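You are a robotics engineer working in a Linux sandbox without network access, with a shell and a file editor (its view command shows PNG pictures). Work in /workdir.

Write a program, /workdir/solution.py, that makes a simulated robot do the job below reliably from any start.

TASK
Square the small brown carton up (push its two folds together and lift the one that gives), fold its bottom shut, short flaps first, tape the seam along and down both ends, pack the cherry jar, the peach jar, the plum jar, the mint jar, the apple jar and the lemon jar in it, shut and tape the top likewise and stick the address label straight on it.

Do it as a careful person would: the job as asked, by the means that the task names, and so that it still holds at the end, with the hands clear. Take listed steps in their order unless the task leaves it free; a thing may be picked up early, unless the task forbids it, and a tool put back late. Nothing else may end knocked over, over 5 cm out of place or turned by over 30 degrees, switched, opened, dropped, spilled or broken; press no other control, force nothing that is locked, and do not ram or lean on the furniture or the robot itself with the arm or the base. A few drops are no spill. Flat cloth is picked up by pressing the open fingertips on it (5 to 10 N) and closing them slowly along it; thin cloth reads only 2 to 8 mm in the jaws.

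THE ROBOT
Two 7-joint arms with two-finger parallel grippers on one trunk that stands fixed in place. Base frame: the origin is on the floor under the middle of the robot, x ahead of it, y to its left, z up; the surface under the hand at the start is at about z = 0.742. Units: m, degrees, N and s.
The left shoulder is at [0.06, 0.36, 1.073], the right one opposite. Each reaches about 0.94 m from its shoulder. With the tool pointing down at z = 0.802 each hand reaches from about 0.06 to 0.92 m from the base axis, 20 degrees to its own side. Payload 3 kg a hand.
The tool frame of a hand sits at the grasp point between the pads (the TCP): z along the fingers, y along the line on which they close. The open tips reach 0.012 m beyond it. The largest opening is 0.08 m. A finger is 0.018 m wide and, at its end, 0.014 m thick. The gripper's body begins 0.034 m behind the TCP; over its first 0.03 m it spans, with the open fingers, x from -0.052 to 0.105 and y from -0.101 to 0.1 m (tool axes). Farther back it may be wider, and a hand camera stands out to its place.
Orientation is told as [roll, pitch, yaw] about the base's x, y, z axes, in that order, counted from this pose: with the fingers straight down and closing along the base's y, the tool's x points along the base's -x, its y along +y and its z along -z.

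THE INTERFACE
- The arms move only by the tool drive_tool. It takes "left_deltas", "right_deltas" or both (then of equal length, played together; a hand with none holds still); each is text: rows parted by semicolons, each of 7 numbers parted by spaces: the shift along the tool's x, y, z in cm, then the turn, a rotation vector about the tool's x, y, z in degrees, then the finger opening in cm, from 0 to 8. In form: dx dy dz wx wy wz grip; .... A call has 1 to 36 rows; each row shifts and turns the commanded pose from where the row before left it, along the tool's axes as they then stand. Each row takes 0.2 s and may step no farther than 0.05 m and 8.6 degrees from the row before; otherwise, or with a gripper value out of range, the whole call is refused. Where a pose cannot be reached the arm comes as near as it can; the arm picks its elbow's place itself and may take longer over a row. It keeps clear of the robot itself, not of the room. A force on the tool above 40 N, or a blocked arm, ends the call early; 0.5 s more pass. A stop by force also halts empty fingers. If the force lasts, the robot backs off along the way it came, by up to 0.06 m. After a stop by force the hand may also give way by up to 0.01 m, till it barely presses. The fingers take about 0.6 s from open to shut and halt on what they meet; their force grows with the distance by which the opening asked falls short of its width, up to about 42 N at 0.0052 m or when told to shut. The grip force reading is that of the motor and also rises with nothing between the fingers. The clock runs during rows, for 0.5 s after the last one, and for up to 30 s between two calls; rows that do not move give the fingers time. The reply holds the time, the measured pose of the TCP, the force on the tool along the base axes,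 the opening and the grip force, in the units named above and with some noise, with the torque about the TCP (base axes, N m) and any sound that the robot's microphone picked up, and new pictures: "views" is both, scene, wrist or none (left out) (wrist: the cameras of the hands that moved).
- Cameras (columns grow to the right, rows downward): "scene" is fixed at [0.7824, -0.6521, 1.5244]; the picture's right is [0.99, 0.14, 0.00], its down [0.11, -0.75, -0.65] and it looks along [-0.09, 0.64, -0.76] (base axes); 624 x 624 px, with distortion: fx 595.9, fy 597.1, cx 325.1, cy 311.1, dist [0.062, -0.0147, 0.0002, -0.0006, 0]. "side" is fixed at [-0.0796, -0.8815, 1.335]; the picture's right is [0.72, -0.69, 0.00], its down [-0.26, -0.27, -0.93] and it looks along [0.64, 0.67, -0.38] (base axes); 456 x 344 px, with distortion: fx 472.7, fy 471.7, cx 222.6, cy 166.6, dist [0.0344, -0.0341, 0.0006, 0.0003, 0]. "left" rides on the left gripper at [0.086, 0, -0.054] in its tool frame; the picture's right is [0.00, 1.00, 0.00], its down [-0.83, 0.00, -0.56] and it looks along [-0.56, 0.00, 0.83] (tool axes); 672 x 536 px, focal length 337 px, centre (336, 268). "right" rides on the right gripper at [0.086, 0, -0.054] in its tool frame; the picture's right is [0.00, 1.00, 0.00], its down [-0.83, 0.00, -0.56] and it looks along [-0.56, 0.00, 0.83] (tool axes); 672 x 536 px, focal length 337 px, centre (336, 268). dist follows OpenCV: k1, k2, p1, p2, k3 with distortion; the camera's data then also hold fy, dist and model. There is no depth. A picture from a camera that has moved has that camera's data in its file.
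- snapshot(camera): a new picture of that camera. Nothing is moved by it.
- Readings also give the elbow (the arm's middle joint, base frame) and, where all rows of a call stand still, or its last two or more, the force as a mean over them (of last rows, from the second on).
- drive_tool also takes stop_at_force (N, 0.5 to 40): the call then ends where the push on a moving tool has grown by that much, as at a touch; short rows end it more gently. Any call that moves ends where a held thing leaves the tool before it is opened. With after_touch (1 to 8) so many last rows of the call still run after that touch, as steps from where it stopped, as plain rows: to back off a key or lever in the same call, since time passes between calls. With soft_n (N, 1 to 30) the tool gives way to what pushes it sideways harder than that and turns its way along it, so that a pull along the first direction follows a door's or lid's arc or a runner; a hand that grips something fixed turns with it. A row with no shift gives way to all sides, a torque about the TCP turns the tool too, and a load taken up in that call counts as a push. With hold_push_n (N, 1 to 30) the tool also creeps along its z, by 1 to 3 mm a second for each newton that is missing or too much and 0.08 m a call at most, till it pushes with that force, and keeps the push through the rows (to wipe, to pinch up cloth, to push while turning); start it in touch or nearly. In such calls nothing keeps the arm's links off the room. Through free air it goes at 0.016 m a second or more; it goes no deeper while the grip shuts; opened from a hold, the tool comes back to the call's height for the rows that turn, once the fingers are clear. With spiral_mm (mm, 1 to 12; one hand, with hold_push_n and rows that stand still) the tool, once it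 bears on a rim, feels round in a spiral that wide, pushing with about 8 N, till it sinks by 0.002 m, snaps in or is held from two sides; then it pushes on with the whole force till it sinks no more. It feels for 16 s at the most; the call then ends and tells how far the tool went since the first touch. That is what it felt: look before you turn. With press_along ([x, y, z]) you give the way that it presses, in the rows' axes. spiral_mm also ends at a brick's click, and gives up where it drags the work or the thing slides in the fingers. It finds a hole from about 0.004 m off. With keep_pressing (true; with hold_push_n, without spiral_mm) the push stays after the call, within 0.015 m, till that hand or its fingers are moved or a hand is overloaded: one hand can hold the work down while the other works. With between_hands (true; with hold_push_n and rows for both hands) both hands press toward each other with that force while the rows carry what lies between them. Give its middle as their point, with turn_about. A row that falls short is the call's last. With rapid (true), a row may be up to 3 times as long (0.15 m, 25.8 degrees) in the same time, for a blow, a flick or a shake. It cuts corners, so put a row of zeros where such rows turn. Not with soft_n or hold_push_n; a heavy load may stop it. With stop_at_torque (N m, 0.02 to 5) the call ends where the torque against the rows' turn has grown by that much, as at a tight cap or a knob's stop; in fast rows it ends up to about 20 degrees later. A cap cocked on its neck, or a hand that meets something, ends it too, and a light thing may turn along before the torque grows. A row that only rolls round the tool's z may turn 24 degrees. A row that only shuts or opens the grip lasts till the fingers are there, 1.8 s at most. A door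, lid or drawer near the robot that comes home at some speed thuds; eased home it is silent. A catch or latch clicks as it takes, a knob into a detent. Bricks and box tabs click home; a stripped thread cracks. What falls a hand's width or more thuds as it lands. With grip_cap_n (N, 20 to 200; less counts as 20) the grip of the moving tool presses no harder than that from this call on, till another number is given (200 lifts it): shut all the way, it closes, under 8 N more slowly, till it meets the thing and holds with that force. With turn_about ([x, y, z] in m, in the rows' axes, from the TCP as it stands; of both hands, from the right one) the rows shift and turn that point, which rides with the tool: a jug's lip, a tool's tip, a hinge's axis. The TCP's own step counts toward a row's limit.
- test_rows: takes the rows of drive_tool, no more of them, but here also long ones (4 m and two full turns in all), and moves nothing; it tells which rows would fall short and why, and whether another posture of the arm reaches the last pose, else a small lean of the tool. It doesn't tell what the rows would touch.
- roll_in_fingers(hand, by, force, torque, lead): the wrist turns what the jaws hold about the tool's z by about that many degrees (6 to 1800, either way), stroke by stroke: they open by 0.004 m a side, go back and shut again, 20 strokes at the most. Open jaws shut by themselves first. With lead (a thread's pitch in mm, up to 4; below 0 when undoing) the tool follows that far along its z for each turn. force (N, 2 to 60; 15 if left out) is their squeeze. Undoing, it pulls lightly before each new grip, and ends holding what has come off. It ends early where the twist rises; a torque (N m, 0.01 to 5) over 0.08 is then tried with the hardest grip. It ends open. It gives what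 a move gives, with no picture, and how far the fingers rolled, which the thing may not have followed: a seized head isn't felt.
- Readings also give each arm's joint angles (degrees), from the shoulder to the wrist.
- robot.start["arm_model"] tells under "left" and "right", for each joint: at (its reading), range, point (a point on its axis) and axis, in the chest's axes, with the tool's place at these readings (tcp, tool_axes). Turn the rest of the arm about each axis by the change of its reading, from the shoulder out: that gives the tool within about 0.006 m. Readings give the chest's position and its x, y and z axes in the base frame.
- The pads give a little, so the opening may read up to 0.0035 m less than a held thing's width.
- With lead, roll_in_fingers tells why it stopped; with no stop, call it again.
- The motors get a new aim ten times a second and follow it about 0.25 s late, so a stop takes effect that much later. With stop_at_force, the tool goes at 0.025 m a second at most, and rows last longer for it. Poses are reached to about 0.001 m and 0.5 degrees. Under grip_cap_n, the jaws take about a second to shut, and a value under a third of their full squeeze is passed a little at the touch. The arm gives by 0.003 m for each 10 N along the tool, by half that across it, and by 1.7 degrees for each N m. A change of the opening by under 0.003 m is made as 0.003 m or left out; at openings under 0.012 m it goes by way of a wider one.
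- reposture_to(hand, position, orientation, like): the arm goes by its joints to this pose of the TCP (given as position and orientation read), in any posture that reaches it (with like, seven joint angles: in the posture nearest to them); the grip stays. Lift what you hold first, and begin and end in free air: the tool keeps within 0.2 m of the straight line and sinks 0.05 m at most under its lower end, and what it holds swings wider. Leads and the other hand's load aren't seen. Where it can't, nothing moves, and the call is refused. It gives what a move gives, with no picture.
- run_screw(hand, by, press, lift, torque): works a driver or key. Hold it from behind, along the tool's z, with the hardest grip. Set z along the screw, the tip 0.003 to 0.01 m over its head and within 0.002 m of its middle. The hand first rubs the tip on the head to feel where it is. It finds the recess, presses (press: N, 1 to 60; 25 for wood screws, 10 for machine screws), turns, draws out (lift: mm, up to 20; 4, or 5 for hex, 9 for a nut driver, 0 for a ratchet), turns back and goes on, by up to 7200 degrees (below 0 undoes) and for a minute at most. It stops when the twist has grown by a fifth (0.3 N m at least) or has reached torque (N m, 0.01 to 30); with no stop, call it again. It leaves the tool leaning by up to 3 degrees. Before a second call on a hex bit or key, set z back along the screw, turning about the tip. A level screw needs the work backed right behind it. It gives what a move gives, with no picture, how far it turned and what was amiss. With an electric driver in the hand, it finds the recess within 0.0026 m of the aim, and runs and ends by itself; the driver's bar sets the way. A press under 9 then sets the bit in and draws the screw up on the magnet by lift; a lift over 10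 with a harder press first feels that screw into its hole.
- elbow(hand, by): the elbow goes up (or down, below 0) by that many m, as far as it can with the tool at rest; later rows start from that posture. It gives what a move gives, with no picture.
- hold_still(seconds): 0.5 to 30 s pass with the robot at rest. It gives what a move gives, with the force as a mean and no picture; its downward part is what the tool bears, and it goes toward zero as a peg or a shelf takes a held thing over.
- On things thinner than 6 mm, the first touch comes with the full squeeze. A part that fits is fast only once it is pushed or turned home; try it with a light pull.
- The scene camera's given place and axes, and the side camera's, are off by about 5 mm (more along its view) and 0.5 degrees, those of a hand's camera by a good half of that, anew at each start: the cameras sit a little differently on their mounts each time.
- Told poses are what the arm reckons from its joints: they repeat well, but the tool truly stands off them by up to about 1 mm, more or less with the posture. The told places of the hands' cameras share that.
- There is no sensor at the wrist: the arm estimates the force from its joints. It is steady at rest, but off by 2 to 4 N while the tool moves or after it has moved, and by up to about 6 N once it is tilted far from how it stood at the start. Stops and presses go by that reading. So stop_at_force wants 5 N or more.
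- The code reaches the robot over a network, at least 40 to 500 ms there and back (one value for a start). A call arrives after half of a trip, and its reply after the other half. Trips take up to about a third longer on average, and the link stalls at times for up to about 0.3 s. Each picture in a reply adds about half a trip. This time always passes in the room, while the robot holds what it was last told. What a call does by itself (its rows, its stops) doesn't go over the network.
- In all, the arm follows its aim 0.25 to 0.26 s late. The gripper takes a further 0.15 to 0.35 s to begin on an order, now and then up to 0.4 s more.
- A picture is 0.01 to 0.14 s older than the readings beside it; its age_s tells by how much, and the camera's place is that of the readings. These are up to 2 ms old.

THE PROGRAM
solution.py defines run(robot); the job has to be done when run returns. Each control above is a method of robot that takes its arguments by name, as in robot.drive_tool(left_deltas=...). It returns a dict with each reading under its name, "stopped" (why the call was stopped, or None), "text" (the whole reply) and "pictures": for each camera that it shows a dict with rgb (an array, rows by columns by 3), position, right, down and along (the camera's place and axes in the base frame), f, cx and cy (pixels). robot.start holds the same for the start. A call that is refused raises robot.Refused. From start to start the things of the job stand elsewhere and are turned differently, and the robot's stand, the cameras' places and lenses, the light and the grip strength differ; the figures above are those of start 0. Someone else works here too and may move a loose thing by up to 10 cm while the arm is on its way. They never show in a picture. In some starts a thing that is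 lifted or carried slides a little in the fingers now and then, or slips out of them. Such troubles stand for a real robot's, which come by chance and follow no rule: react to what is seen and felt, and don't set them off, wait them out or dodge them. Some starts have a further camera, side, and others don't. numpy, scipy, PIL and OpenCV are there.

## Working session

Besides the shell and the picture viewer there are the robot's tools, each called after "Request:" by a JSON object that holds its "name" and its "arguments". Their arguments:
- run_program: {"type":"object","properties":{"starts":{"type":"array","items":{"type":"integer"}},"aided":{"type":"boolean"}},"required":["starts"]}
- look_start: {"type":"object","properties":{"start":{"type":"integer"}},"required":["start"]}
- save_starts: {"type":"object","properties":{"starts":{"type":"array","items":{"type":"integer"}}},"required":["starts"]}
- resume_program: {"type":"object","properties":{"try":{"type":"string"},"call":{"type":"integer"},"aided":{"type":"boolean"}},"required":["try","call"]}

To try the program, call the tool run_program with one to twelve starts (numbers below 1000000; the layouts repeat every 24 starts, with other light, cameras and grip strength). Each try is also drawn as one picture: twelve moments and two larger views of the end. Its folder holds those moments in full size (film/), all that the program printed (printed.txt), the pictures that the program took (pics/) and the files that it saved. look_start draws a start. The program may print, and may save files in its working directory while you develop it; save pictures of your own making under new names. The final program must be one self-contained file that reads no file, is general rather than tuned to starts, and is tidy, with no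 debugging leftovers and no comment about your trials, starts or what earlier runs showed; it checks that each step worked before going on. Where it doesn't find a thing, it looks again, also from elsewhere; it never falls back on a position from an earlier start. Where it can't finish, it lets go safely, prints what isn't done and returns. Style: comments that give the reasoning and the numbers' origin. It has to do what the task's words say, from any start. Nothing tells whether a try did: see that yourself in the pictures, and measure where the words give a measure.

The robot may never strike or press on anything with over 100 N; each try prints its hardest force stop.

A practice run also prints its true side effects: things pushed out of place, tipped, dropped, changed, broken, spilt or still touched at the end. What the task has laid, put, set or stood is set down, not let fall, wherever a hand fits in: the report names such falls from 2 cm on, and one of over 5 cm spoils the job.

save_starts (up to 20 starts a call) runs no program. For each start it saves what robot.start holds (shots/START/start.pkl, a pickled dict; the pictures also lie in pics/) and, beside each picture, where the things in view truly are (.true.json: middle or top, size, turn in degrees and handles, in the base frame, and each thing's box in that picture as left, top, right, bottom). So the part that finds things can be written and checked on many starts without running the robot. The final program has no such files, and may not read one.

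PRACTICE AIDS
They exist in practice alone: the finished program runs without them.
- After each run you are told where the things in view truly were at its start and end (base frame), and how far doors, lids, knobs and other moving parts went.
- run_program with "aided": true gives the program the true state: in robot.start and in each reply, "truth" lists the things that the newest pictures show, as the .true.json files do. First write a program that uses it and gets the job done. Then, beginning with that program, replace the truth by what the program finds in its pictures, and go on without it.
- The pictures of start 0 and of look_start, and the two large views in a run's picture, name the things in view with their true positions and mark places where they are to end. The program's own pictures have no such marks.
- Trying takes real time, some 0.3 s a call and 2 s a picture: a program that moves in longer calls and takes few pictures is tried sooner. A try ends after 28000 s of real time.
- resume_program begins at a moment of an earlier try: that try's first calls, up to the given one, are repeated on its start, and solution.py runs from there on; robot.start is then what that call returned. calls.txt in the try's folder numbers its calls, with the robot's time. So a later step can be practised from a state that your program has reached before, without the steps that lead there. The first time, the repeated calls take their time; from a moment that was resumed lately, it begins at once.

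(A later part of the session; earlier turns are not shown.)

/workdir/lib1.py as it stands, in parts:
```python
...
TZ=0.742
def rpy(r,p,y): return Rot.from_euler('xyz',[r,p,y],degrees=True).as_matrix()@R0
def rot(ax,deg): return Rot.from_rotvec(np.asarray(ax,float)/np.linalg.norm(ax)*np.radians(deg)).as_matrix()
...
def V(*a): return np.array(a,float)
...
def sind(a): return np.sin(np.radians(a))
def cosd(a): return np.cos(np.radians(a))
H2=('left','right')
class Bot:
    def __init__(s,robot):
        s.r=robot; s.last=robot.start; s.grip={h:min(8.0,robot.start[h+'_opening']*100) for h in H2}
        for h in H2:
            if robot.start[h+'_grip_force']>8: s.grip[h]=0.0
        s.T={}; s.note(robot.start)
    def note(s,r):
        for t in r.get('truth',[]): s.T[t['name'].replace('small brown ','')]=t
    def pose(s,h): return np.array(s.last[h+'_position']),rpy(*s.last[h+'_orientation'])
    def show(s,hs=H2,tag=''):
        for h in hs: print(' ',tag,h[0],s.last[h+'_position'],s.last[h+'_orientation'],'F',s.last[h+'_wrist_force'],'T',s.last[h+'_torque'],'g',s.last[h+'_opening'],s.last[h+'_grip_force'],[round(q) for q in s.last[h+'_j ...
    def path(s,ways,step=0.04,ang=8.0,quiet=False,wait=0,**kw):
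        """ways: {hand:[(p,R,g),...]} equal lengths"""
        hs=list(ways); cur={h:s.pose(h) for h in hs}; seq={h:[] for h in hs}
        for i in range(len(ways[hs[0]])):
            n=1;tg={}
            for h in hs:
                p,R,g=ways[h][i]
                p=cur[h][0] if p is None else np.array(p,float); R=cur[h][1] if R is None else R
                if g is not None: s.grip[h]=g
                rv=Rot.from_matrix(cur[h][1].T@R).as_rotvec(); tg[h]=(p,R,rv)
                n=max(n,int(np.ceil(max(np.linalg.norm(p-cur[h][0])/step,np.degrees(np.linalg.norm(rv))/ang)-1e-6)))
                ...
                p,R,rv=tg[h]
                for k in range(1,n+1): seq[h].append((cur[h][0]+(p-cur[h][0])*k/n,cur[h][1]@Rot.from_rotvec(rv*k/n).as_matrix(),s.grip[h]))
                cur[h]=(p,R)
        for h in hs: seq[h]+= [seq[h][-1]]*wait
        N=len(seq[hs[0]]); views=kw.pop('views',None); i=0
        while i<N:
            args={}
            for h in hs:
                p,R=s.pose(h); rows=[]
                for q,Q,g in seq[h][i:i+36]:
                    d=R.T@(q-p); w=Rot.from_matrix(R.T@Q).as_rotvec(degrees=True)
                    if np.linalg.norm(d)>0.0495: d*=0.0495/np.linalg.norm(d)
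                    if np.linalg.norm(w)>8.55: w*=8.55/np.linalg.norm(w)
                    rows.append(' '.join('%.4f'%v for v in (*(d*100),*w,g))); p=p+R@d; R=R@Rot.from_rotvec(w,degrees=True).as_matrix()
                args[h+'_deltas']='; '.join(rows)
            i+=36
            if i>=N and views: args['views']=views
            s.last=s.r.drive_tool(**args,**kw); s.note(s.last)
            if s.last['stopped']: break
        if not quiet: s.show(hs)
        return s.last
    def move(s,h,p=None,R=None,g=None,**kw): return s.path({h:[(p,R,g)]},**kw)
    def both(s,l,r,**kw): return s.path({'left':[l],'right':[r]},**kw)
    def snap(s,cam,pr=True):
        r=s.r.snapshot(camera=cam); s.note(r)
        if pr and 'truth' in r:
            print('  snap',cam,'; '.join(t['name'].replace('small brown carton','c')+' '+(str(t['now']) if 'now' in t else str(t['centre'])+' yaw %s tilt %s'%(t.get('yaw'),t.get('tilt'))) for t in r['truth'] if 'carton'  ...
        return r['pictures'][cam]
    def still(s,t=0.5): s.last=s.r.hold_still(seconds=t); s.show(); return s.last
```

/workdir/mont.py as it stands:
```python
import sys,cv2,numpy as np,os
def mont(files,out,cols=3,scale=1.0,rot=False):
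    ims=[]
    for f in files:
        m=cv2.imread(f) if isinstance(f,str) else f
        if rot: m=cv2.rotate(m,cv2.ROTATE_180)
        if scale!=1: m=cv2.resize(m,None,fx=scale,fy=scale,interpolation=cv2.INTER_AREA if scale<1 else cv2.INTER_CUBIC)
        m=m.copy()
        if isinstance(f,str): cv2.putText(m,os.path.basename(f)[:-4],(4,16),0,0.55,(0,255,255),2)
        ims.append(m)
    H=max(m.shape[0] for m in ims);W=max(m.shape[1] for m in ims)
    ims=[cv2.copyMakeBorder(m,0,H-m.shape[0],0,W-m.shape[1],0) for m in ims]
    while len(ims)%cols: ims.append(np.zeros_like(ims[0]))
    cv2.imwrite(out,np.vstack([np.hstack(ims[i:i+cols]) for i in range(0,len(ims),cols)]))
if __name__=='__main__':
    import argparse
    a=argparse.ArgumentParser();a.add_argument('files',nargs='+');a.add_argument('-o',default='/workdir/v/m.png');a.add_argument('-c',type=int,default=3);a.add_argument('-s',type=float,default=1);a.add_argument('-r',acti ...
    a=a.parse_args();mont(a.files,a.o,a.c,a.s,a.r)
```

View /workdir/v/a.png

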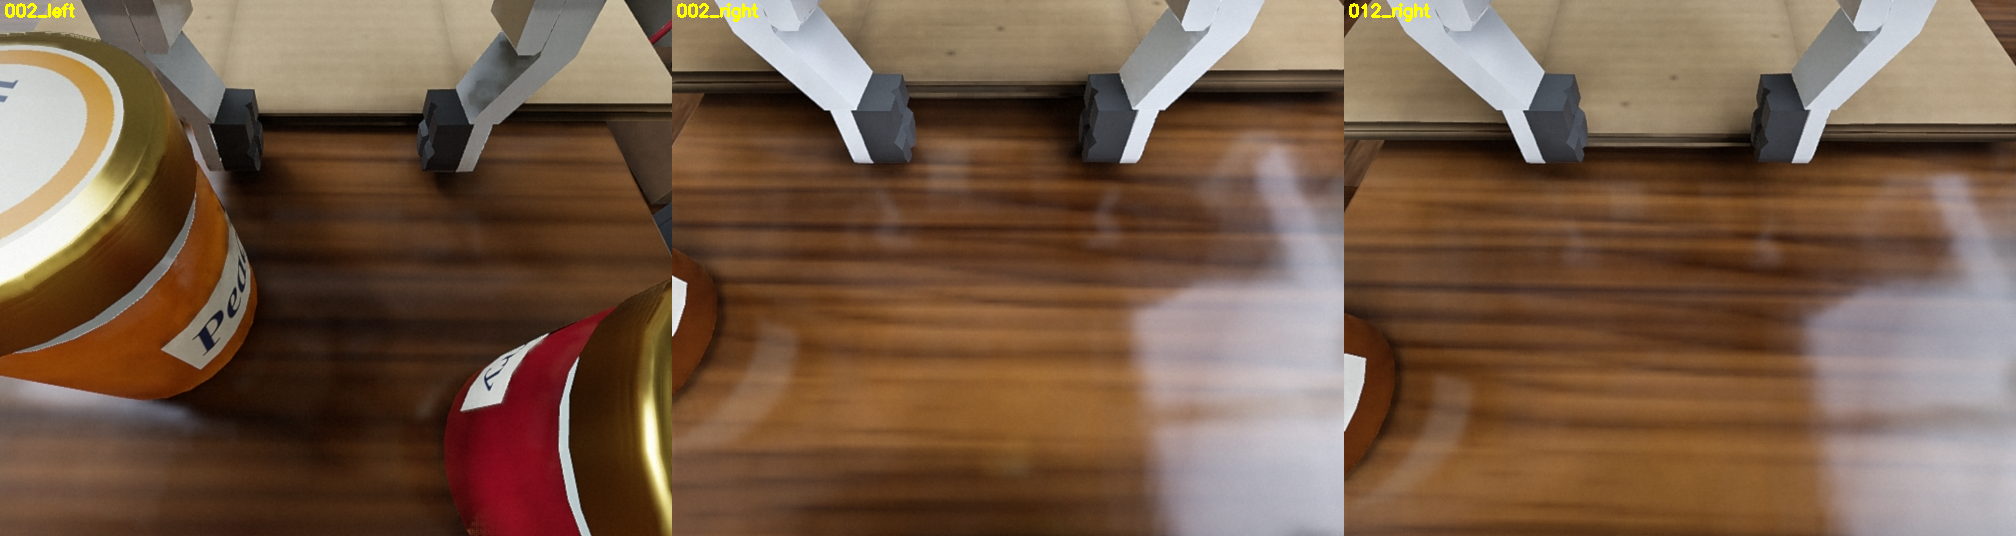

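```bash
cd /workdir; cat >> lib1.py <<'E'
import builtins
_log=open('log.txt','w')
def print(*a,**k): builtins.print(*a,**k,file=_log,flush=True)
E
cat > lg <<'E'
#!/bin/bash
# show log of newest run
d=$(ls -d /workdir/runs/* | tail -1); echo $d; cut -c1-${W:-190} $d/log.txt | ${@:-cat}
E
chmod +x lg
cat > solution.py <<'E'
import sys; sys.path.insert(0,'/workdir')
from lib1 import *
def run(robot):
    b=Bot(robot)
    Rc=rot(Z,1); a=Rc@Y; e=Rc@X
    RL=Rc@rot(X,8)@rpy(0,0,-90); RR=Rc@rot(X,-8)@rpy(0,0,90)
    p0=b.pose('right')[0]; l0=b.pose('left')[0]
    for d in (0.002,0.003):
        b.both((l0-a*d,RL,5),(p0+a*d,RR,5),step=0.005,wait=3)
    for i in range(2):
        b.last=robot.drive_tool(left_deltas='0 0 0 0 0 0 5;0 0 0 0 0 0 5',right_deltas='0 0 0 0 0 0 5;0 0 0 0 0 0 5'); b.show()
    b.still()
    for ph in (4,8,14,22,30):
        d=0.15*(1-cosd(ph))+0.006
        b.both((l0-a*d/2,RL,5),(p0+a*d/2+Z*0.15*sind(ph),RR,5),step=0.005,wait=2)
        b.snap('right')
    b.snap('scene')
    b.both((l0+Z*0.0,RL,5),(b.pose('right')[0]-a*0.04,RR,5),step=0.005,wait=2)
    b.snap('right');b.snap('scene')
E
```

```text
(no output)
```

Request:
{"name": "resume_program", "arguments": {"try": "005_start2", "call": 5, "aided": true}}

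```text
start 2: the program ran to its end; ended at 36 s after 19 calls; force stops 1, the hardest at 45 N; side effects: none; picture: runs/006_start2/film.png
truly, at the start (base frame, m): small brown carton middle [0.644, 0.107, 0.744], turned -89.0 degrees; cherry jar middle [0.597, 0.315, 0.77], turned 15.0 degrees; small brown carton inside top [0.604, 0.107, 0.82], turned -89.0 degrees; peach jar middle [0.686, 0.281, 0.77], turned -89.0 degrees; plum jar middle [0.786, 0.284, 0.77], turned -80.0 degrees; mint jar middle [0.66, -0.287, 0.77], turned -102.0 degrees; apple jar middle [0.563, -0.226, 0.77], turned 66.0 degrees; lemon jar middle [0.804, -0.218, 0.77], turned -120.0 degrees; address label middle [0.769, -0.336, 0.817], turned -98.0 degrees; small brown carton left bottom flap middle [0.563, 0.136, 0.75], turned to 0.0 degrees (shut 90.0, open 0.0); small brown carton front bottom flap middle [0.56, 0.106, 0.744], turned to 0.0 degrees (shut 90.0, open 0.0); small brown carton left wall middle [0.643, 0.137, 0.75], turned to 2.0 degrees (shut 90.0, open 0.0); small brown carton left top flap middle [0.723, 0.139, 0.75], turned to 0.0 degrees (shut 90.0, open 0.0); small brown carton front top flap middle [0.728, 0.109, 0.744], turned to 0.0 degrees (shut 90.0, open 0.0); small brown carton back bottom flap middle [0.563, -0.044, 0.753], turned to 0.0 degrees (shut 90.0, open 0.0); label feeder middle [0.795, -0.34, 0.779], turned -98.0 degrees
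truly, at the end (base frame, m): small brown carton middle [0.645, 0.107, 0.744], turned -89.0 degrees; cherry jar middle [0.597, 0.315, 0.77], turned 15.0 degrees; small brown carton inside top [0.605, 0.106, 0.821], turned -89.0 degrees; peach jar middle [0.686, 0.281, 0.77], turned -89.0 degrees; plum jar middle [0.786, 0.284, 0.77], turned -80.0 degrees; mint jar middle [0.66, -0.287, 0.77], turned -102.0 degrees; apple jar middle [0.563, -0.226, 0.77], turned 66.0 degrees; lemon jar middle [0.804, -0.218, 0.77], turned -120.0 degrees; address label middle [0.769, -0.336, 0.817], turned -98.0 degrees; small brown carton left wall middle [0.644, 0.137, 0.75], turned to 2.0 degrees (shut 90.0, open 0.0); small brown carton left top flap middle [0.724, 0.138, 0.75], turned to 0.1 degrees (shut 90.0, open 0.0); small brown carton left bottom flap middle [0.564, 0.135, 0.75], turned to 0.1 degrees (shut 90.0, open 0.0); small brown carton right wall middle [0.648, -0.074, 0.746], turned to 2.0 degrees (shut 90.0, open 0.0); small brown carton front top flap middle [0.729, 0.108, 0.744], turned to 0.2 degrees (shut 90.0, open 0.0); small brown carton front bottom flap middle [0.561, 0.105, 0.744], turned to 0.0 degrees (shut 90.0, open 0.0); small brown carton right top flap middle [0.728, -0.072, 0.746], turned to 0.0 degrees (shut 90.0, open 0.0)
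truly, parts that move: small brown carton left bottom flap turns from 90 (shut) to 0 (open) degrees: 0 at the start, 0 to 0.1 on the way, 0.1 at the end; small brown carton front bottom flap turns from 90 (shut) to 0 (open) degrees: 0 at the start, 0 to 0 on the way, 0 at the end; small brown carton left wall turns from 90 (shut) to 0 (open) degrees: 2 at the start, 2 to 2.2 on the way, 2 at the end; small brown carton left top flap turns from 90 (shut) to 0 (open) degrees: 0 at the start, 0 to 0.1 on the way, 0.1 at the end; small brown carton front top flap turns from 90 (shut) to 0 (open) degrees: 0 at the start, 0 to 0.2 on the way, 0.2 at the end; small brown carton back bottom flap turns from 90 (shut) to 0 (open) degrees: 0 at the start, 0 to 0 on the way, 0 at the end; small brown carton right wall turns from 90 (shut) to 0 (open) degrees: 2 at the start, 2 to 2.2 on the way, 2 at the end; small brown carton back wall turns from 90 (shut) to 0 (open) degrees: 178 at the start, 177.8 to 178 on the way, 178 at the end
```

```bash
cd /workdir; W=150 ./lg
```

```text
/workdir/runs/006_start2
   l [0.6419, 0.2239, 0.7566] [0.1, 8.3, -89.0] F [-1.5, 1.5, -1.5] T [0.37, -0.2, 0.04] g 0.0499 0.0 [9, 40, 5, 112, -21, 32, -58]  
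   r [0.6484, -0.1517, 0.7565] [-0.1, 8.0, 90.9] F [-1.0, -3.6, -0.4] T [0.02, -0.21, -0.03] g 0.0502 0.6 [12, 43, 9, 105, -23, 37, -53]  
   l [0.6427, 0.2238, 0.7568] [-0.2, 8.2, -88.9] F [-2.0, 6.4, 0.4] T [0.37, -0.31, -0.01] g 0.0499 0.0 [9, 40, 5, 112, -21, 33, -58]  
   r [0.6497, -0.1514, 0.7564] [0.1, 7.8, 91.0] F [-0.7, -9.0, 0.4] T [-0.04, -0.18, -0.03] g 0.0502 0.4 [12, 43, 9, 105, -23, 37, -54]  
   l [0.6427, 0.2238, 0.7568] [-0.2, 8.2, -88.9] F [-2.1, 6.4, 0.3] T [0.37, -0.29, -0.01] g 0.0499 0.0 [9, 40, 5, 112, -21, 33, -58]  
   r [0.6497, -0.1514, 0.7564] [0.1, 7.8, 91.0] F [-0.9, -8.9, 0.4] T [-0.05, -0.22, -0.03] g 0.0502 0.6 [12, 43, 9, 105, -23, 37, -54]  
   l [0.6427, 0.2239, 0.7568] [-0.2, 8.2, -88.9] F [-1.9, 6.5, 0.3] T [0.37, -0.29, -0.01] g 0.0499 0.1 [9, 40, 5, 112, -21, 33, -58]  
   r [0.6497, -0.1514, 0.7564] [0.1, 7.8, 91.0] F [-0.8, -8.9, 0.5] T [-0.05, -0.2, -0.03] g 0.0502 0.1 [12, 43, 9, 105, -23, 37, -54]  
   l [0.6428, 0.2239, 0.7568] [-0.2, 8.2, -88.9] F [-2.0, 6.6, 0.2] T [0.35, -0.33, -0.01] g 0.0499 0.2 [9, 40, 5, 112, -21, 33, -58]  
   r [0.6496, -0.1514, 0.7564] [0.1, 7.8, 91.0] F [-0.9, -8.7, 0.5] T [-0.06, -0.18, -0.04] g 0.0502 0.5 [12, 43, 9, 105, -23, 37, -54]  
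   l [0.6426, 0.2239, 0.7567] [-0.1, 8.0, -88.8] F [-1.1, 12.5, 0.2] T [0.36, -0.23, -0.09] g 0.0499 0.0 [9, 40, 5, 112, -21, 33, -58]  
   r [0.6493, -0.1512, 0.7667] [0.1, 8.5, 90.9] F [-0.7, -13.8, -1.1] T [0.07, -0.24, -0.1] g 0.0502 0.8 [12, 42, 9, 105, -23, 38, -53]  
  snap right c [0.645, 0.112, 0.747] yaw -89.0 tilt 2; c left wall 2.0; c right wall 2.0; c back wall 178.0; c left bottom flap 0.0; c left top flap 0
   l [0.6422, 0.2236, 0.7565] [0.0, 8.5, -89.0] F [-1.7, 18.8, -1.9] T [0.38, -0.16, -0.02] g 0.0499 0.2 [9, 40, 5, 112, -21, 33, -58]  
   r [0.6484, -0.1509, 0.7763] [0.0, 8.2, 90.8] F [-0.2, -19.0, -1.5] T [-0.07, -0.23, -0.19] g 0.0502 0.3 [12, 41, 10, 106, -23, 39, -54]  
  snap right c [0.644, 0.111, 0.75] yaw -89.0 tilt 3; c left wall 2.1; c right wall 2.1; c back wall 178.0; c left bottom flap 0.0; c left top flap 0.
   l [0.6425, 0.2233, 0.7563] [0.0, 8.0, -88.8] F [-0.4, 27.2, -0.7] T [0.36, -0.17, -0.09] g 0.0499 0.1 [9, 40, 5, 112, -21, 32, -58]  
   r [0.6498, -0.1496, 0.7935] [0.0, 8.2, 90.9] F [-0.4, -25.5, 0.6] T [-0.01, -0.27, -0.1] g 0.0502 0.2 [11, 39, 10, 106, -22, 40, -54]  
  snap right c [0.645, 0.111, 0.754] yaw -89.0 tilt 6; c left wall 2.1; c right wall 2.1; c back wall 177.9; c left bottom flap 0.0; c left top flap 0
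   l [0.6424, 0.2213, 0.7563] [0.0, 8.4, -88.7] F [-2.5, 36.2, -1.3] T [0.59, -0.3, -0.19] g 0.0499 0.6 [9, 40, 5, 112, -21, 33, -57]  
   r [0.6499, -0.1487, 0.814] [0.0, 8.0, 91.0] F [-0.4, -34.6, 4.9] T [-0.11, -0.26, 0.05] g 0.0502 0.4 [11, 36, 11, 106, -21, 42, -55]  
  snap right c [0.645, 0.11, 0.76] yaw -89.0 tilt 9; c left wall 2.2; c right wall 2.2; c left bottom flap 0.0; c left top flap -0.0; c back wall 177.
   l [0.6423, 0.2202, 0.7562] [0.1, 8.7, -88.8] F [-0.9, 0.1, -0.8] T [0.26, 0.06, 0.02] g 0.0499 0.0 [10, 40, 5, 111, -21, 33, -57] stopped in row 3 
   r [0.65, -0.1472, 0.8188] [0.0, 8.3, 91.1] F [-1.5, -0.8, -0.2] T [0.2, -0.04, 0.07] g 0.0499 0.1 [11, 36, 11, 106, -21, 43, -55] stopped in row 3 
  snap right c [0.645, 0.107, 0.744] yaw -89.0 tilt 0; c left wall 2.0; c right wall 2.0; c left top flap 0.1; c left bottom flap 0.1; c back wall 178
  snap scene c [0.645, 0.107, 0.744] yaw -89.0 tilt 0; c left wall 2.0; c right wall 2.0; c left top flap 0.1; c left bottom flap 0.1; c back wall 178
   l [0.6422, 0.2253, 0.7568] [0.1, 7.8, -88.6] F [-1.8, -1.2, -2.4] T [0.36, -0.13, -0.03] g 0.0499 0.1 [8, 39, 5, 112, -21, 32, -58]  
   r [0.6509, -0.1877, 0.8188] [0.0, 8.2, 91.0] F [-0.8, 1.3, -1.9] T [-0.04, 0.06, -0.02] g 0.0499 0.0 [8, 34, 10, 110, -21, 41, -58]  
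  snap right c [0.645, 0.107, 0.744] yaw -89.0 tilt 0; c left wall 2.0; c left top flap 0.1; c left bottom flap 0.1; c right wall 2.0; c front top fla
  snap scene c [0.645, 0.107, 0.744] yaw -89.0 tilt 0; c left wall 2.0; c left top flap 0.1; c left bottom flap 0.1; c right wall 2.0; c front top fla
```

```bash
cd /workdir
python3 - <<'E'
s=open('/workdir/lib1.py').read()
s=s.replace("        s.T={}; s.note(robot.start)\n","        s.T={}; s.note(robot.start); s.sync()\n    def sync(s,hs=H2):\n        s.cmd=getattr(s,'cmd',{})\n        for h in hs: s.cmd[h]=s.pose(h)\n")
s=s.replace("cur={h:s.pose(h) for h in hs}","cur={h:s.cmd[h] for h in hs}")
s=s.replace("p,R=s.pose(h); rows=[]","p,R=s.cmd[h]; rows=[]")
s=s.replace("                args[h+'_deltas']='; '.join(rows)\n","                args[h+'_deltas']='; '.join(rows); s.cmd[h]=(p,R)\n")
s=s.replace("            if s.last['stopped']: break\n","            if s.last['stopped']: s.sync(); break\n            if 'short' in s.last['text']: print('SHORT',[l for l in s.last['text'].split('\\n') if 'short' in l]); s.sync(hs)\n            if 'hold_push_n' in kw or 'soft_n' in kw: s.sync(hs)\n")
open('/workdir/lib1.py','w').write(s)
E
cat > solution.py <<'E'
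import sys; sys.path.insert(0,'/workdir')
from lib1 import *
def run(robot):
    b=Bot(robot)
    b.both(([0.5,0.21,0.9],rpy(0,-20,0),8),([0.5,-0.15,0.9],rpy(0,-20,0),8))
    b.both(([0.63,0.205,0.80],rpy(0,-20,0),8),([0.63,-0.14,0.80],rpy(0,-20,0),8),wait=2,views='wrist')
    b.both(([0.63,0.205,0.85],rpy(0,0,0),8),([0.63,-0.14,0.85],rpy(0,0,0),8))
    b.both(([0.68,0.21,0.782],rpy(0,0,0),8),([0.68,-0.145,0.782],rpy(0,0,0),8),wait=2,views='wrist')
    b.both(([0.63,0.205,0.85],rpy(0,0,0),8),([0.63,-0.14,0.85],rpy(0,0,0),8))
    b.both(([0.5,0.205,0.85],rpy(0,-20,0),8),([0.5,-0.14,0.85],rpy(0,-20,0),8))
    b.both(([0.52,0.15,0.79],rpy(0,-35,0),8),([0.52,-0.10,0.79],rpy(0,-35,0),8),wait=2,views='wrist')
E
```

```text
(no output)
```

Request:
{"name": "run_program", "arguments": {"starts": [2], "aided": true}}

```text
start 2: the program ran to its end; ended at 17 s after 7 calls; force stops 1, the hardest at 50 N; side effects: none; picture: runs/007_start2/film.png
truly, at the start (base frame, m): small brown carton middle [0.644, 0.107, 0.744], turned -89.0 degrees; cherry jar middle [0.597, 0.315, 0.77], turned 15.0 degrees; small brown carton inside top [0.604, 0.107, 0.82], turned -89.0 degrees; peach jar middle [0.686, 0.281, 0.77], turned -89.0 degrees; plum jar middle [0.786, 0.284, 0.77], turned -80.0 degrees; mint jar middle [0.66, -0.287, 0.77], turned -102.0 degrees; apple jar middle [0.563, -0.226, 0.77], turned 66.0 degrees; lemon jar middle [0.804, -0.218, 0.77], turned -120.0 degrees; address label middle [0.769, -0.336, 0.817], turned -98.0 degrees; small brown carton left bottom flap middle [0.563, 0.136, 0.75], turned to 0.0 degrees (shut 90.0, open 0.0); small brown carton front bottom flap middle [0.56, 0.106, 0.744], turned to 0.0 degrees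 (shut 90.0, open 0.0); small brown carton left wall middle [0.643, 0.137, 0.75], turned to 2.0 degrees (shut 90.0, open 0.0); small brown carton left top flap middle [0.723, 0.139, 0.75], turned to 0.0 degrees (shut 90.0, open 0.0); small brown carton front top flap middle [0.728, 0.109, 0.744], turned to 0.0 degrees (shut 90.0, open 0.0); small brown carton back bottom flap middle [0.563, -0.044, 0.753], turned to 0.0 degrees (shut 90.0, open 0.0); label feeder middle [0.795, -0.34, 0.779], turned -98.0 degrees
truly, at the end (base frame, m): small brown carton middle [0.644, 0.107, 0.744], turned -89.0 degrees; cherry jar middle [0.597, 0.315, 0.77], turned 15.0 degrees; small brown carton inside top [0.604, 0.107, 0.82], turned -89.0 degrees; peach jar middle [0.693, 0.287, 0.77], turned -85.0 degrees; plum jar middle [0.786, 0.284, 0.77], turned -80.0 degrees; mint jar middle [0.66, -0.287, 0.77], turned -102.0 degrees; apple jar middle [0.563, -0.226, 0.77], turned 66.0 degrees; lemon jar middle [0.804, -0.218, 0.77], turned -120.0 degrees; address label middle [0.769, -0.336, 0.817], turned -98.0 degrees; small brown carton left bottom flap middle [0.563, 0.136, 0.75], turned to 0.0 degrees (shut 90.0, open 0.0); small brown carton right bottom flap middle [0.567, -0.074, 0.746], turned to -0.0 degrees (shut 90.0, open 0.0); small brown carton front bottom flap middle [0.56, 0.106, 0.744], turned to 0.0 degrees (shut 90.0, open 0.0); small brown carton back bottom flap middle [0.563, -0.044, 0.753], turned to 0.0 degrees (shut 90.0, open 0.0); small brown carton left wall middle [0.643, 0.137, 0.75], turned to 2.0 degrees (shut 90.0, open 0.0); small brown carton right wall middle [0.647, -0.073, 0.746], turned to 2.0 degrees (shut 90.0, open 0.0); small brown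 carton back wall middle [0.646, -0.043, 0.753], turned to 178.0 degrees (shut 90.0, open 0.0)
truly, parts that move: small brown carton left bottom flap turns from 90 (shut) to 0 (open) degrees: 0 at the start, 0 to 0 on the way, 0 at the end; small brown carton front bottom flap turns from 90 (shut) to 0 (open) degrees: 0 at the start, 0 to 0 on the way, 0 at the end; small brown carton left wall turns from 90 (shut) to 0 (open) degrees: 2 at the start, 2 to 2 on the way, 2 at the end; small brown carton left top flap turns from 90 (shut) to 0 (open) degrees: 0 at the start, 0 to 0 on the way, 0 at the end; small brown carton front top flap turns from 90 (shut) to 0 (open) degrees: 0 at the start, 0 to 0 on the way, 0 at the end; small brown carton back bottom flap turns from 90 (shut) to 0 (open) degrees: 0 at the start, 0 to 0 on the way, 0 at the end; small brown carton right bottom flap turns from 90 (shut) to 0 (open) degrees: -0 at the start, -0 to -0 on the way, -0 at the end; small brown carton right wall turns from 90 (shut) to 0 (open) degrees: 2 at the start, 2 to 2 on the way, 2 at the end
```

```bash
cd /workdir; W=150 ./lg; d=$(ls -d runs/* | tail -1); python3 mont.py -r -c 3 $(ls $d/pics/*_left.png | grep -v 000_) $(ls $d/pics/*_right.png | grep -v 000_) -o v/a.png
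```

```text
/workdir/runs/007_start2
   l [0.499, 0.21, 0.8995] [0.0, -20.0, -0.1] F [-1.5, 1.3, -1.6] T [-0.02, -0.35, 0.09] g 0.0799 0.1 [6, 1, 8, 153, -40, 8, 53]  
   r [0.4997, -0.1502, 0.8995] [0.0, -20.1, 0.0] F [0.0, -0.6, -0.6] T [0.2, -0.04, 0.03] g 0.0799 0.1 [10, 4, 12, 148, -43, 12, 63]  
   l [0.6301, 0.2052, 0.8001] [0.0, -20.0, -0.1] F [-1.0, 0.9, -2.9] T [-0.01, -0.21, 0.12] g 0.0799 0.0 [8, 32, 2, 125, -50, 5, 58]  
   r [0.6299, -0.1401, 0.7992] [0.0, -20.0, 0.0] F [-0.2, -0.9, -2.4] T [0.42, -0.02, 0.03] g 0.0799 0.1 [12, 34, 5, 121, -52, 10, 66]  
   l [0.6298, 0.205, 0.8504] [0.2, -0.2, -0.1] F [0.1, -0.4, -0.9] T [0.13, -0.11, 0.13] g 0.0799 0.1 [-12, 29, 28, 118, -22, 38, 30]  
   r [0.6296, -0.1401, 0.8503] [0.1, -0.1, 0.1] F [-1.4, 0.1, -2.0] T [0.13, -0.09, 0.0] g 0.0799 0.0 [-7, 32, 29, 113, -23, 40, 36]  
   l [0.6739, 0.2082, 0.7911] [0.0, 0.2, 0.0] F [-1.3, -1.4, -1.8] T [0.47, 0.14, -0.12] g 0.0799 0.1 [-9, 42, 24, 106, -26, 38, 30] stopped in row 4 
   r [0.6739, -0.1435, 0.7909] [0.0, 0.6, 0.1] F [-0.2, -0.5, -1.2] T [0.25, 0.13, 0.06] g 0.0799 0.0 [-3, 44, 24, 101, -26, 40, 35] stopped in row 4 
   l [0.6296, 0.2056, 0.8496] [-0.1, 0.2, -0.1] F [-0.5, -0.9, -0.5] T [0.18, 0.05, 0.02] g 0.0799 0.1 [-13, 29, 28, 118, -22, 38, 30]  
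   r [0.6294, -0.1408, 0.8488] [0.1, -0.1, 0.0] F [-1.8, 0.7, -0.6] T [0.03, -0.15, -0.03] g 0.0799 0.0 [-6, 32, 28, 113, -23, 40, 36]  
   l [0.5004, 0.2066, 0.8499] [0.1, -20.0, -0.1] F [-3.6, 0.6, -1.7] T [-0.06, -0.45, 0.05] g 0.0799 0.1 [9, 11, 2, 147, -69, 4, 79]  
   r [0.4998, -0.1407, 0.8488] [0.1, -20.1, 0.0] F [-1.5, 0.3, -0.4] T [0.13, -0.08, 0.03] g 0.0799 0.0 [15, 14, 5, 143, -64, 9, 82]  
   l [0.5193, 0.1515, 0.7899] [0.0, -34.8, 0.0] F [-0.5, 0.9, -4.9] T [0.02, -0.41, 0.09] g 0.0799 0.1 [-39, 44, 58, 138, -125, 44, 118]  
   r [0.5196, -0.1002, 0.7887] [0.1, -35.1, -0.1] F [-1.3, 0.9, -1.0] T [0.13, -0.17, -0.11] g 0.0799 0.1 [81, 44, -47, 143, -11, -22, 62]  
```

View /workdir/v/a.png

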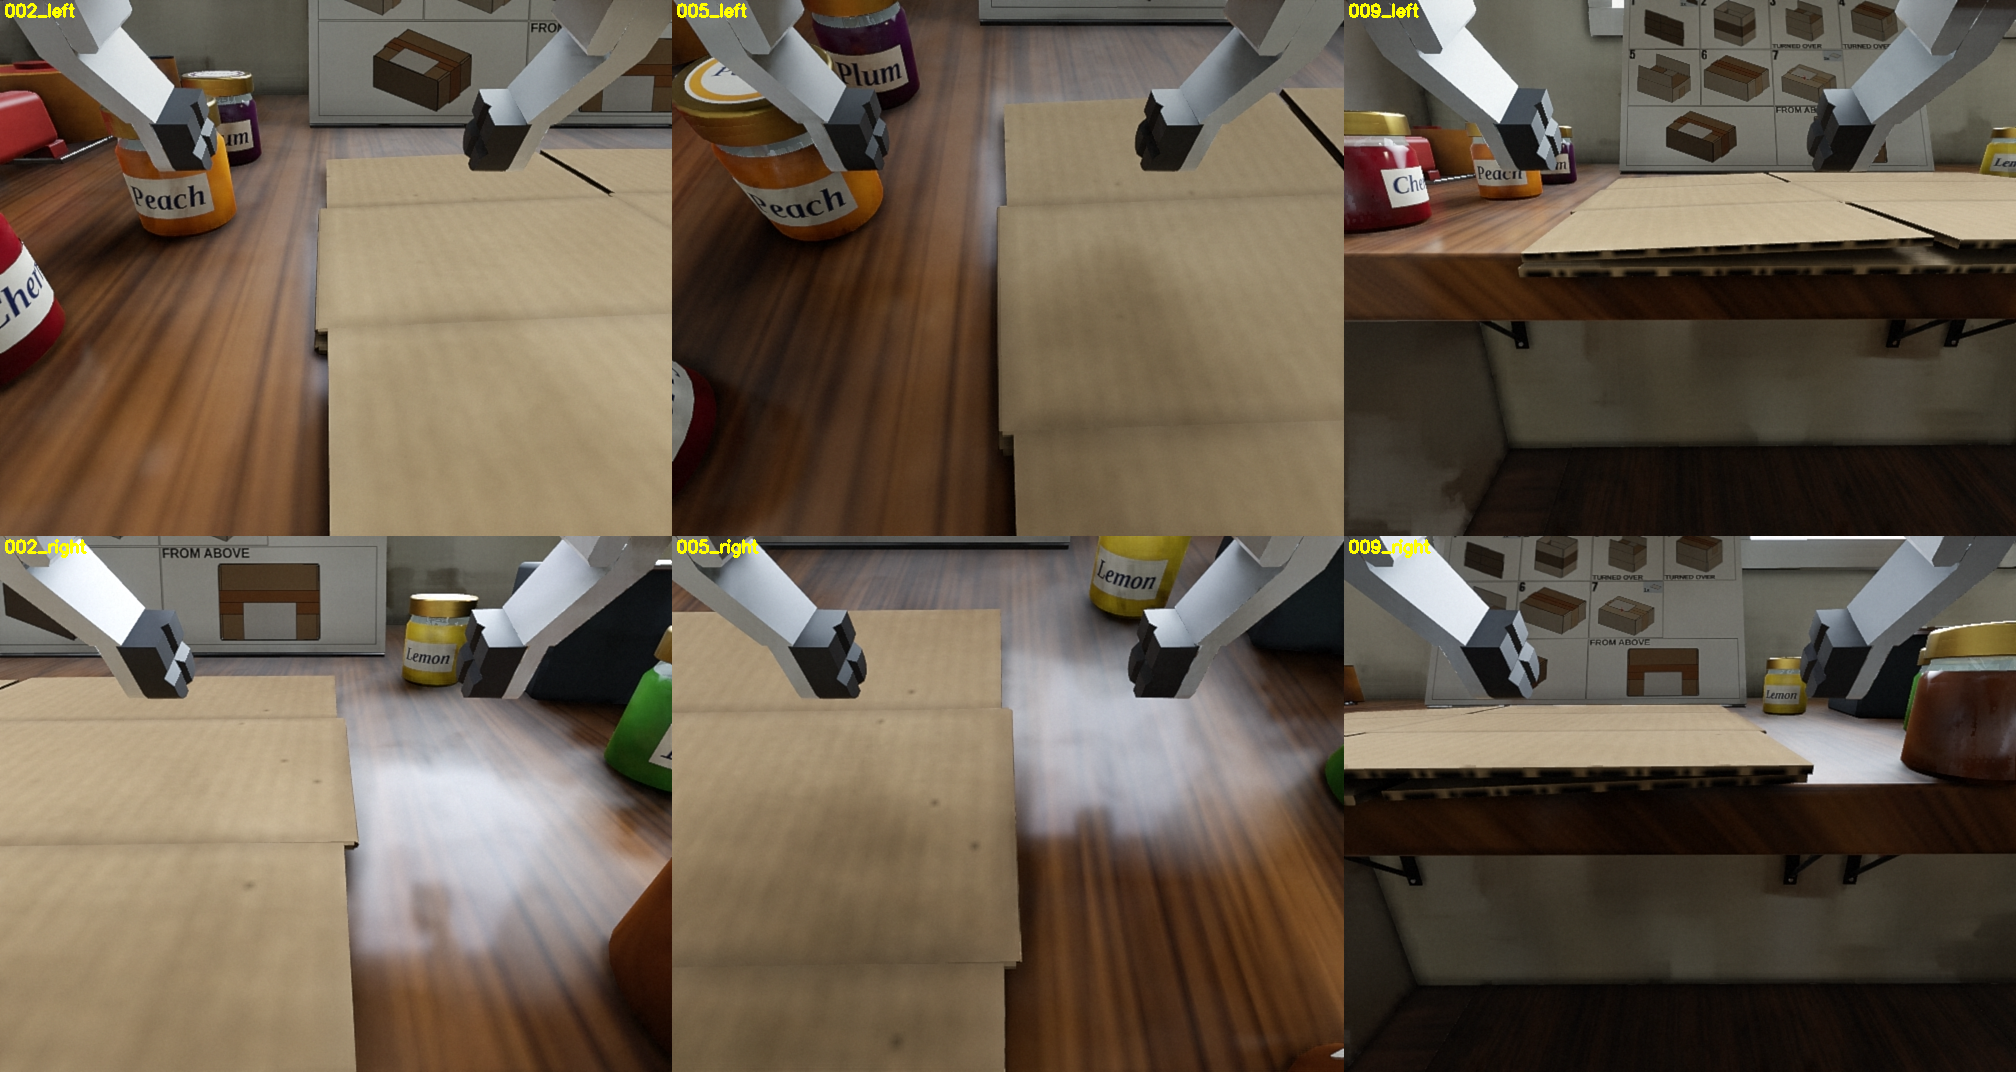

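```bash
cd /workdir; cat > solution.py <<'E'
import sys; sys.path.insert(0,'/workdir')
from lib1 import *
def run(robot):
    b=Bot(robot)
    c=V(*b.T['carton']['centre']); yaw=b.T['carton']['yaw']+90
    Rc=rot(Z,yaw); a=Rc@Y; e=Rc@X
    first=True
    for ll,lr,zl,zr in ((0,0,1,1),(4,-4,1,1),(4,-10,1,8),(-5,-10,3,8),(12,-10,1,7)):
        print('config',ll,lr,zl,zr)
        RL=Rc@rot(X,ll)@rpy(0,0,90); RR=Rc@rot(X,-lr)@rpy(0,0,-90)
        # tip inner edge -> tcp
        tl=c+a*0.105; tr=c-a*0.255; tl[2]=TZ+zl*0.001; tr[2]=TZ+zr*0.001
        pl=tl-RL@V(0.009,0,0.012); pr=tr-RR@V(0.009,0,0.012)
        pl[2]+=max(0,0.018*sind(-ll)-zl*0.001+0.0005)
        if first: b.both((pl+a*0.006+Z*0.1,RL,3),(pr-a*0.006+Z*0.1,RR,3),quiet=True); first=False
        b.both((pl+a*0.006,RL,3),(pr-a*0.006,RR,3),step=0.02,quiet=True,wait=2)
        f0=V(*b.last['right_wrist_force'])
        for d in np.arange(0.001,0.02,0.0015):
            r=b.both((pl-a*d,RL,3),(pr+a*d,RR,3),step=0.005,wait=2,quiet=True)
            f=V(*r['right_wrist_force'])-f0
            print('  d %.1f gap %.1f'%(d*1000,((b.pose('left')[0]-pl)-(b.pose('right')[0]-pr))@a*1000),f,b.pose('left')[0][2],b.pose('right')[0][2],r['stopped'])
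            if np.linalg.norm(f)>27 or r['stopped']: break
        b.snap('right')
        b.both((pl+a*0.006,RL,3),(pr-a*0.006,RR,3),step=0.004,quiet=True,wait=2)
        b.snap('right')
E
```

```text
(no output)
```

Request:
{"name": "run_program", "arguments": {"starts": [2], "aided": true}}

```text
start 2: the program ran to its end; ended at 106 s after 72 calls; force stops 0; side effects: none; picture: runs/008_start2/film.png
truly, at the start (base frame, m): small brown carton middle [0.644, 0.107, 0.744], turned -89.0 degrees; cherry jar middle [0.597, 0.315, 0.77], turned 15.0 degrees; small brown carton inside top [0.604, 0.107, 0.82], turned -89.0 degrees; peach jar middle [0.686, 0.281, 0.77], turned -89.0 degrees; plum jar middle [0.786, 0.284, 0.77], turned -80.0 degrees; mint jar middle [0.66, -0.287, 0.77], turned -102.0 degrees; apple jar middle [0.563, -0.226, 0.77], turned 66.0 degrees; lemon jar middle [0.804, -0.218, 0.77], turned -120.0 degrees; address label middle [0.769, -0.336, 0.817], turned -98.0 degrees; small brown carton left bottom flap middle [0.563, 0.136, 0.75], turned to 0.0 degrees (shut 90.0, open 0.0); small brown carton front bottom flap middle [0.56, 0.106, 0.744], turned to 0.0 degrees (shut 90.0, open 0.0); small brown carton left wall middle [0.643, 0.137, 0.75], turned to 2.0 degrees (shut 90.0, open 0.0); small brown carton left top flap middle [0.723, 0.139, 0.75], turned to 0.0 degrees (shut 90.0, open 0.0); small brown carton front top flap middle [0.728, 0.109, 0.744], turned to 0.0 degrees (shut 90.0, open 0.0); small brown carton back bottom flap middle [0.563, -0.044, 0.753], turned to 0.0 degrees (shut 90.0, open 0.0); label feeder middle [0.795, -0.34, 0.779], turned -98.0 degrees
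truly, at the end (base frame, m): small brown carton middle [0.643, 0.107, 0.744], turned -89.0 degrees; cherry jar middle [0.597, 0.315, 0.77], turned 15.0 degrees; small brown carton inside top [0.604, 0.106, 0.82], turned -89.0 degrees; peach jar middle [0.686, 0.281, 0.77], turned -89.0 degrees; plum jar middle [0.786, 0.284, 0.77], turned -80.0 degrees; mint jar middle [0.66, -0.287, 0.77], turned -102.0 degrees; apple jar middle [0.563, -0.226, 0.77], turned 66.0 degrees; lemon jar middle [0.804, -0.218, 0.77], turned -120.0 degrees; address label middle [0.769, -0.336, 0.817], turned -98.0 degrees; small brown carton left wall middle [0.643, 0.137, 0.75], turned to 2.0 degrees (shut 90.0, open 0.0); small brown carton right wall middle [0.646, -0.073, 0.746], turned to 2.0 degrees (shut 90.0, open 0.0); small brown carton left top flap middle [0.723, 0.138, 0.75], turned to 0.0 degrees (shut 90.0, open 0.0); small brown carton left bottom flap middle [0.563, 0.136, 0.75], turned to 0.0 degrees (shut 90.0, open 0.0); small brown carton right top flap middle [0.726, -0.072, 0.746], turned to -0.0 degrees (shut 90.0, open 0.0); small brown carton back wall middle [0.645, -0.043, 0.753], turned to 178.0 degrees (shut 90.0, open 0.0); small brown carton right bottom flap middle [0.566, -0.074, 0.746], turned to -0.0 degrees (shut 90.0, open 0.0)
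truly, parts that move: small brown carton left bottom flap turns from 90 (shut) to 0 (open) degrees: 0 at the start, 0 to 0 on the way, 0 at the end; small brown carton front bottom flap turns from 90 (shut) to 0 (open) degrees: 0 at the start, 0 to 0 on the way, 0 at the end; small brown carton left wall turns from 90 (shut) to 0 (open) degrees: 2 at the start, 2 to 2 on the way, 2 at the end; small brown carton left top flap turns from 90 (shut) to 0 (open) degrees: 0 at the start, 0 to 0 on the way, 0 at the end; small brown carton front top flap turns from 90 (shut) to 0 (open) degrees: 0 at the start, 0 to 0 on the way, 0 at the end; small brown carton back bottom flap turns from 90 (shut) to 0 (open) degrees: 0 at the start, 0 to 0 on the way, 0 at the end; small brown carton right wall turns from 90 (shut) to 0 (open) degrees: 2 at the start, 2 to 2 on the way, 2 at the end; small brown carton back wall turns from 90 (shut) to 0 (open) degrees: 178 at the start, 178 to 178 on the way, 178 at the end
```

```bash
cd /workdir; W=120 ./lg
```

```text
/workdir/runs/008_start2
config 0 0 1 1
  d 1.0 gap -0.5 [-0.5 -3.  -0.3] 0.7556 0.7546 None
  d 2.5 gap -0.6 [-0.3 -7.  -0.1] 0.7555 0.7547 None
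  d 4.0 gap -0.5 [-1.  -8.4  0.5] 0.7556 0.755 None
  d 5.5 gap -0.7 [ -0.6 -10.6   0.6] 0.7557 0.755 None
  d 7.0 gap -0.8 [ -1.3 -14.4   0.9] 0.7557 0.755 None
  d 8.5 gap -0.8 [ -1.1 -17.2   1.3] 0.7557 0.755 None
  d 10.0 gap -0.9 [ -0.5 -19.7   1.6] 0.7557 0.755 None
  d 11.5 gap -0.9 [ -1.4 -22.4   1.8] 0.7557 0.755 None
  d 13.0 gap -1.0 [ -0.8 -25.3   2.9] 0.7557 0.755 None
  d 14.5 gap -1.0 [ -1.5 -27.5   2.5] 0.7557 0.7551 None
  snap right c [0.645, 0.107, 0.744] yaw -89.0 tilt 0; c left wall 2.0; c right wall 2.0; c back wall 178.0; c left top 
  snap right c [0.643, 0.107, 0.744] yaw -89.0 tilt 0; c right wall 2.0; c left wall 2.0; c back wall 178.0; c left top 
config 4 -4 1 1
  d 1.0 gap -0.6 [-0.3 -4.5  0.6] 0.7561 0.755 None
  d 2.5 gap -0.9 [-0.4 -6.6  1. ] 0.7561 0.7549 None
  d 4.0 gap -1.0 [ 0.2 -8.9  1.1] 0.756 0.7548 None
  d 5.5 gap -1.1 [ -0.1 -12.    1.3] 0.756 0.7548 None
  d 7.0 gap -1.1 [ -0.6 -14.6   1.3] 0.756 0.7548 None
  d 8.5 gap -1.3 [ -0.4 -17.5   1.8] 0.756 0.7548 None
  d 10.0 gap -1.3 [ -0.7 -19.9   2.2] 0.756 0.7545 None
  d 11.5 gap -1.4 [ -0.8 -22.8   1.9] 0.756 0.7545 None
  d 13.0 gap -1.3 [ -0.4 -25.4   2.6] 0.756 0.7546 None
  d 14.5 gap -1.3 [  0.3 -29.2   2.4] 0.756 0.7546 None
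  snap right c [0.645, 0.107, 0.744] yaw -89.0 tilt 0; c left wall 2.0; c right wall 2.0; c back wall 178.0; c left top 
  snap right c [0.644, 0.107, 0.744] yaw -89.0 tilt 0; c left wall 2.0; c right wall 2.0; c left top flap 0.0; c back wa
config 4 -10 1 8
  d 1.0 gap -0.3 [ 0.1 -4.2 -0.1] 0.7561 0.76 None
  d 2.5 gap -0.5 [ 0.1 -6.9 -0.1] 0.756 0.76 None
  d 4.0 gap -0.5 [ 0.1 -8.9  0. ] 0.7561 0.7601 None
  d 5.5 gap -0.7 [  0.2 -12.3   0.3] 0.7561 0.76 None
  d 7.0 gap -0.8 [  0.1 -15.1  -0.2] 0.7561 0.7598 None
  d 8.5 gap -0.9 [  0.  -17.3   0. ] 0.7561 0.7597 None
  d 10.0 gap -1.0 [ -0.1 -19.6   0. ] 0.7561 0.7597 None
  d 11.5 gap -1.1 [  0.6 -21.6   0. ] 0.7561 0.7597 None
  d 13.0 gap -1.1 [ -0.2 -24.3   0.8] 0.7561 0.7597 None
  d 14.5 gap -1.2 [ -0.2 -27.7   0.9] 0.7561 0.7597 None
  snap right c [0.644, 0.107, 0.744] yaw -89.0 tilt 0; c left wall 2.0; c right wall 2.0; c left top flap 0.0; c back wa
  snap right c [0.644, 0.107, 0.744] yaw -89.0 tilt 0; c left wall 2.0; c right wall 2.0; c left top flap 0.0; c left bo
config -5 -10 3 8
  d 1.0 gap -0.7 [ 0.4 -2.9 -1.2] 0.7568 0.7598 None
  d 2.5 gap -1.1 [ 0.4 -5.5 -0.9] 0.7566 0.7596 None
  d 4.0 gap -1.0 [ 0.9 -7.7 -0.4] 0.7566 0.7595 None
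  d 5.5 gap -1.1 [  1.  -11.   -0.6] 0.7566 0.7598 None
  d 7.0 gap -1.2 [  0.9 -13.5   0.1] 0.7566 0.7594 None
  d 8.5 gap -1.9 [  0.7 -15.1  -0.1] 0.7565 0.7592 None
  d 10.0 gap -1.9 [  0.5 -18.8   0.1] 0.7565 0.7586 None
  d 11.5 gap -2.0 [  0.8 -21.3   0.5] 0.7565 0.7584 None
  d 13.0 gap -2.0 [  0.8 -23.4   0.7] 0.7565 0.7589 None
  d 14.5 gap -2.0 [  0.4 -26.3   0.6] 0.7566 0.7583 None
  d 16.0 gap -2.0 [  0.7 -29.4   0.7] 0.7567 0.7585 None
  snap right c [0.645, 0.107, 0.744] yaw -89.0 tilt 0; c left wall 2.0; c right wall 2.0; c back wall 178.0; c left top 
  snap right c [0.644, 0.108, 0.744] yaw -89.0 tilt 0; c left wall 2.0; c right wall 2.0; c left top flap 0.0; c left bo
config 12 -10 1 7
  d 1.0 gap 0.1 [ 1.1 -4.2  0.3] 0.7571 0.758 None
  d 2.5 gap 0.0 [ 0.8 -7.3  0.8] 0.7572 0.758 None
  d 4.0 gap -0.1 [ 0.9 -9.5  0.3] 0.7572 0.758 None
  d 5.5 gap -0.7 [  0.7 -11.8  -0.6] 0.7572 0.7574 None
  d 7.0 gap -0.7 [  0.7 -14.8  -1.4] 0.7572 0.7569 None
  d 8.5 gap -0.8 [  0.4 -16.8  -1.5] 0.7572 0.7572 None
  d 10.0 gap -0.8 [  0.2 -19.4  -1.5] 0.7572 0.7573 None
  d 11.5 gap -0.7 [  0.5 -23.1  -1.5] 0.7573 0.7568 None
  d 13.0 gap -0.8 [  0.4 -25.9  -1.1] 0.7573 0.7568 None
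  d 14.5 gap -1.2 [  0.4 -28.6  -1.1] 0.7573 0.7567 None
  snap right c [0.645, 0.106, 0.744] yaw -89.0 tilt 0; c left wall 2.0; c right wall 2.0; c left top flap 0.0; c left bo
  snap right c [0.643, 0.107, 0.744] yaw -89.0 tilt 0; c left wall 2.0; c right wall 2.0; c left top flap 0.0; c left bo
```

```bash
cd /workdir
cat >> lib1.py <<'E'
def move_jar(b,h,name,to,yaw=0,yaw2=None):
    c=V(*b.T[name+' jar']['centre']); R=rpy(0,0,yaw); R2=rpy(0,0,yaw if yaw2 is None else yaw2)
    b.move(h,[c[0],c[1],0.86],R,g=7,quiet=True)
    b.move(h,[c[0],c[1],0.785],R,step=0.025,quiet=True)
    b.move(h,g=0,quiet=True,grip_cap_n=25); b.show([h])
    b.path({h:[([c[0],c[1],0.86],R,0),([to[0],to[1],0.86],R2,0)]},quiet=True)
    b.move(h,[to[0],to[1],0.7855],step=0.02,quiet=True,wait=1)
    b.move(h,g=7,quiet=True)
    b.move(h,[to[0],to[1],0.88],quiet=True)
E
cat > solution.py <<'E'
import sys; sys.path.insert(0,'/workdir')
from lib1 import *
def run(robot):
    b=Bot(robot)
    move_jar(b,'left','cherry',(0.585,0.40),0,0)
    move_jar(b,'left','peach',(0.66,0.41),30,0)
    move_jar(b,'left','plum',(0.585,0.25),0,0)
    move_jar(b,'right','mint',(0.68,-0.55),0,0)
    move_jar(b,'right','apple',(0.60,-0.55),0,0)
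    b.both(([0.55,0.1,0.92],rpy(0,0,0),0),([0.65,-0.3,0.92],rpy(0,0,0),0),grip_cap_n=200)
    c=V(*b.T['carton']['centre']); yaw=b.T['carton']['yaw']+90
    Rc=rot(Z,yaw); a=Rc@Y; e=Rc@X
    RL=Rc@rpy(0,-12,0); RR=Rc@rpy(0,0,90)
    tl=c-e*(0.042+0.076)+a*0.0; tl[2]=0.748
    pl=tl-RL@V(-0.009,0,0.012)
    tr=c-a*0.255; tr[2]=TZ+0.001; pr=tr-RR@V(-0.009,0,0.012)
    b.both((pl-e*0.012+Z*0.05,RL,0),(pr-a*0.01+Z*0.05,RR,3))
    b.both((pl-e*0.012+Z*0.002,RL,0),(pr-a*0.01,RR,3),step=0.02,wait=1)
    b.move('left',pl+e*0.001+Z*0.002,step=0.005,wait=1,views='wrist')
    b.move('left',pl+e*0.001-Z*0.008,step=0.003,wait=2,views='wrist')
    b.snap('scene')
E
```

```text
(no output)
```

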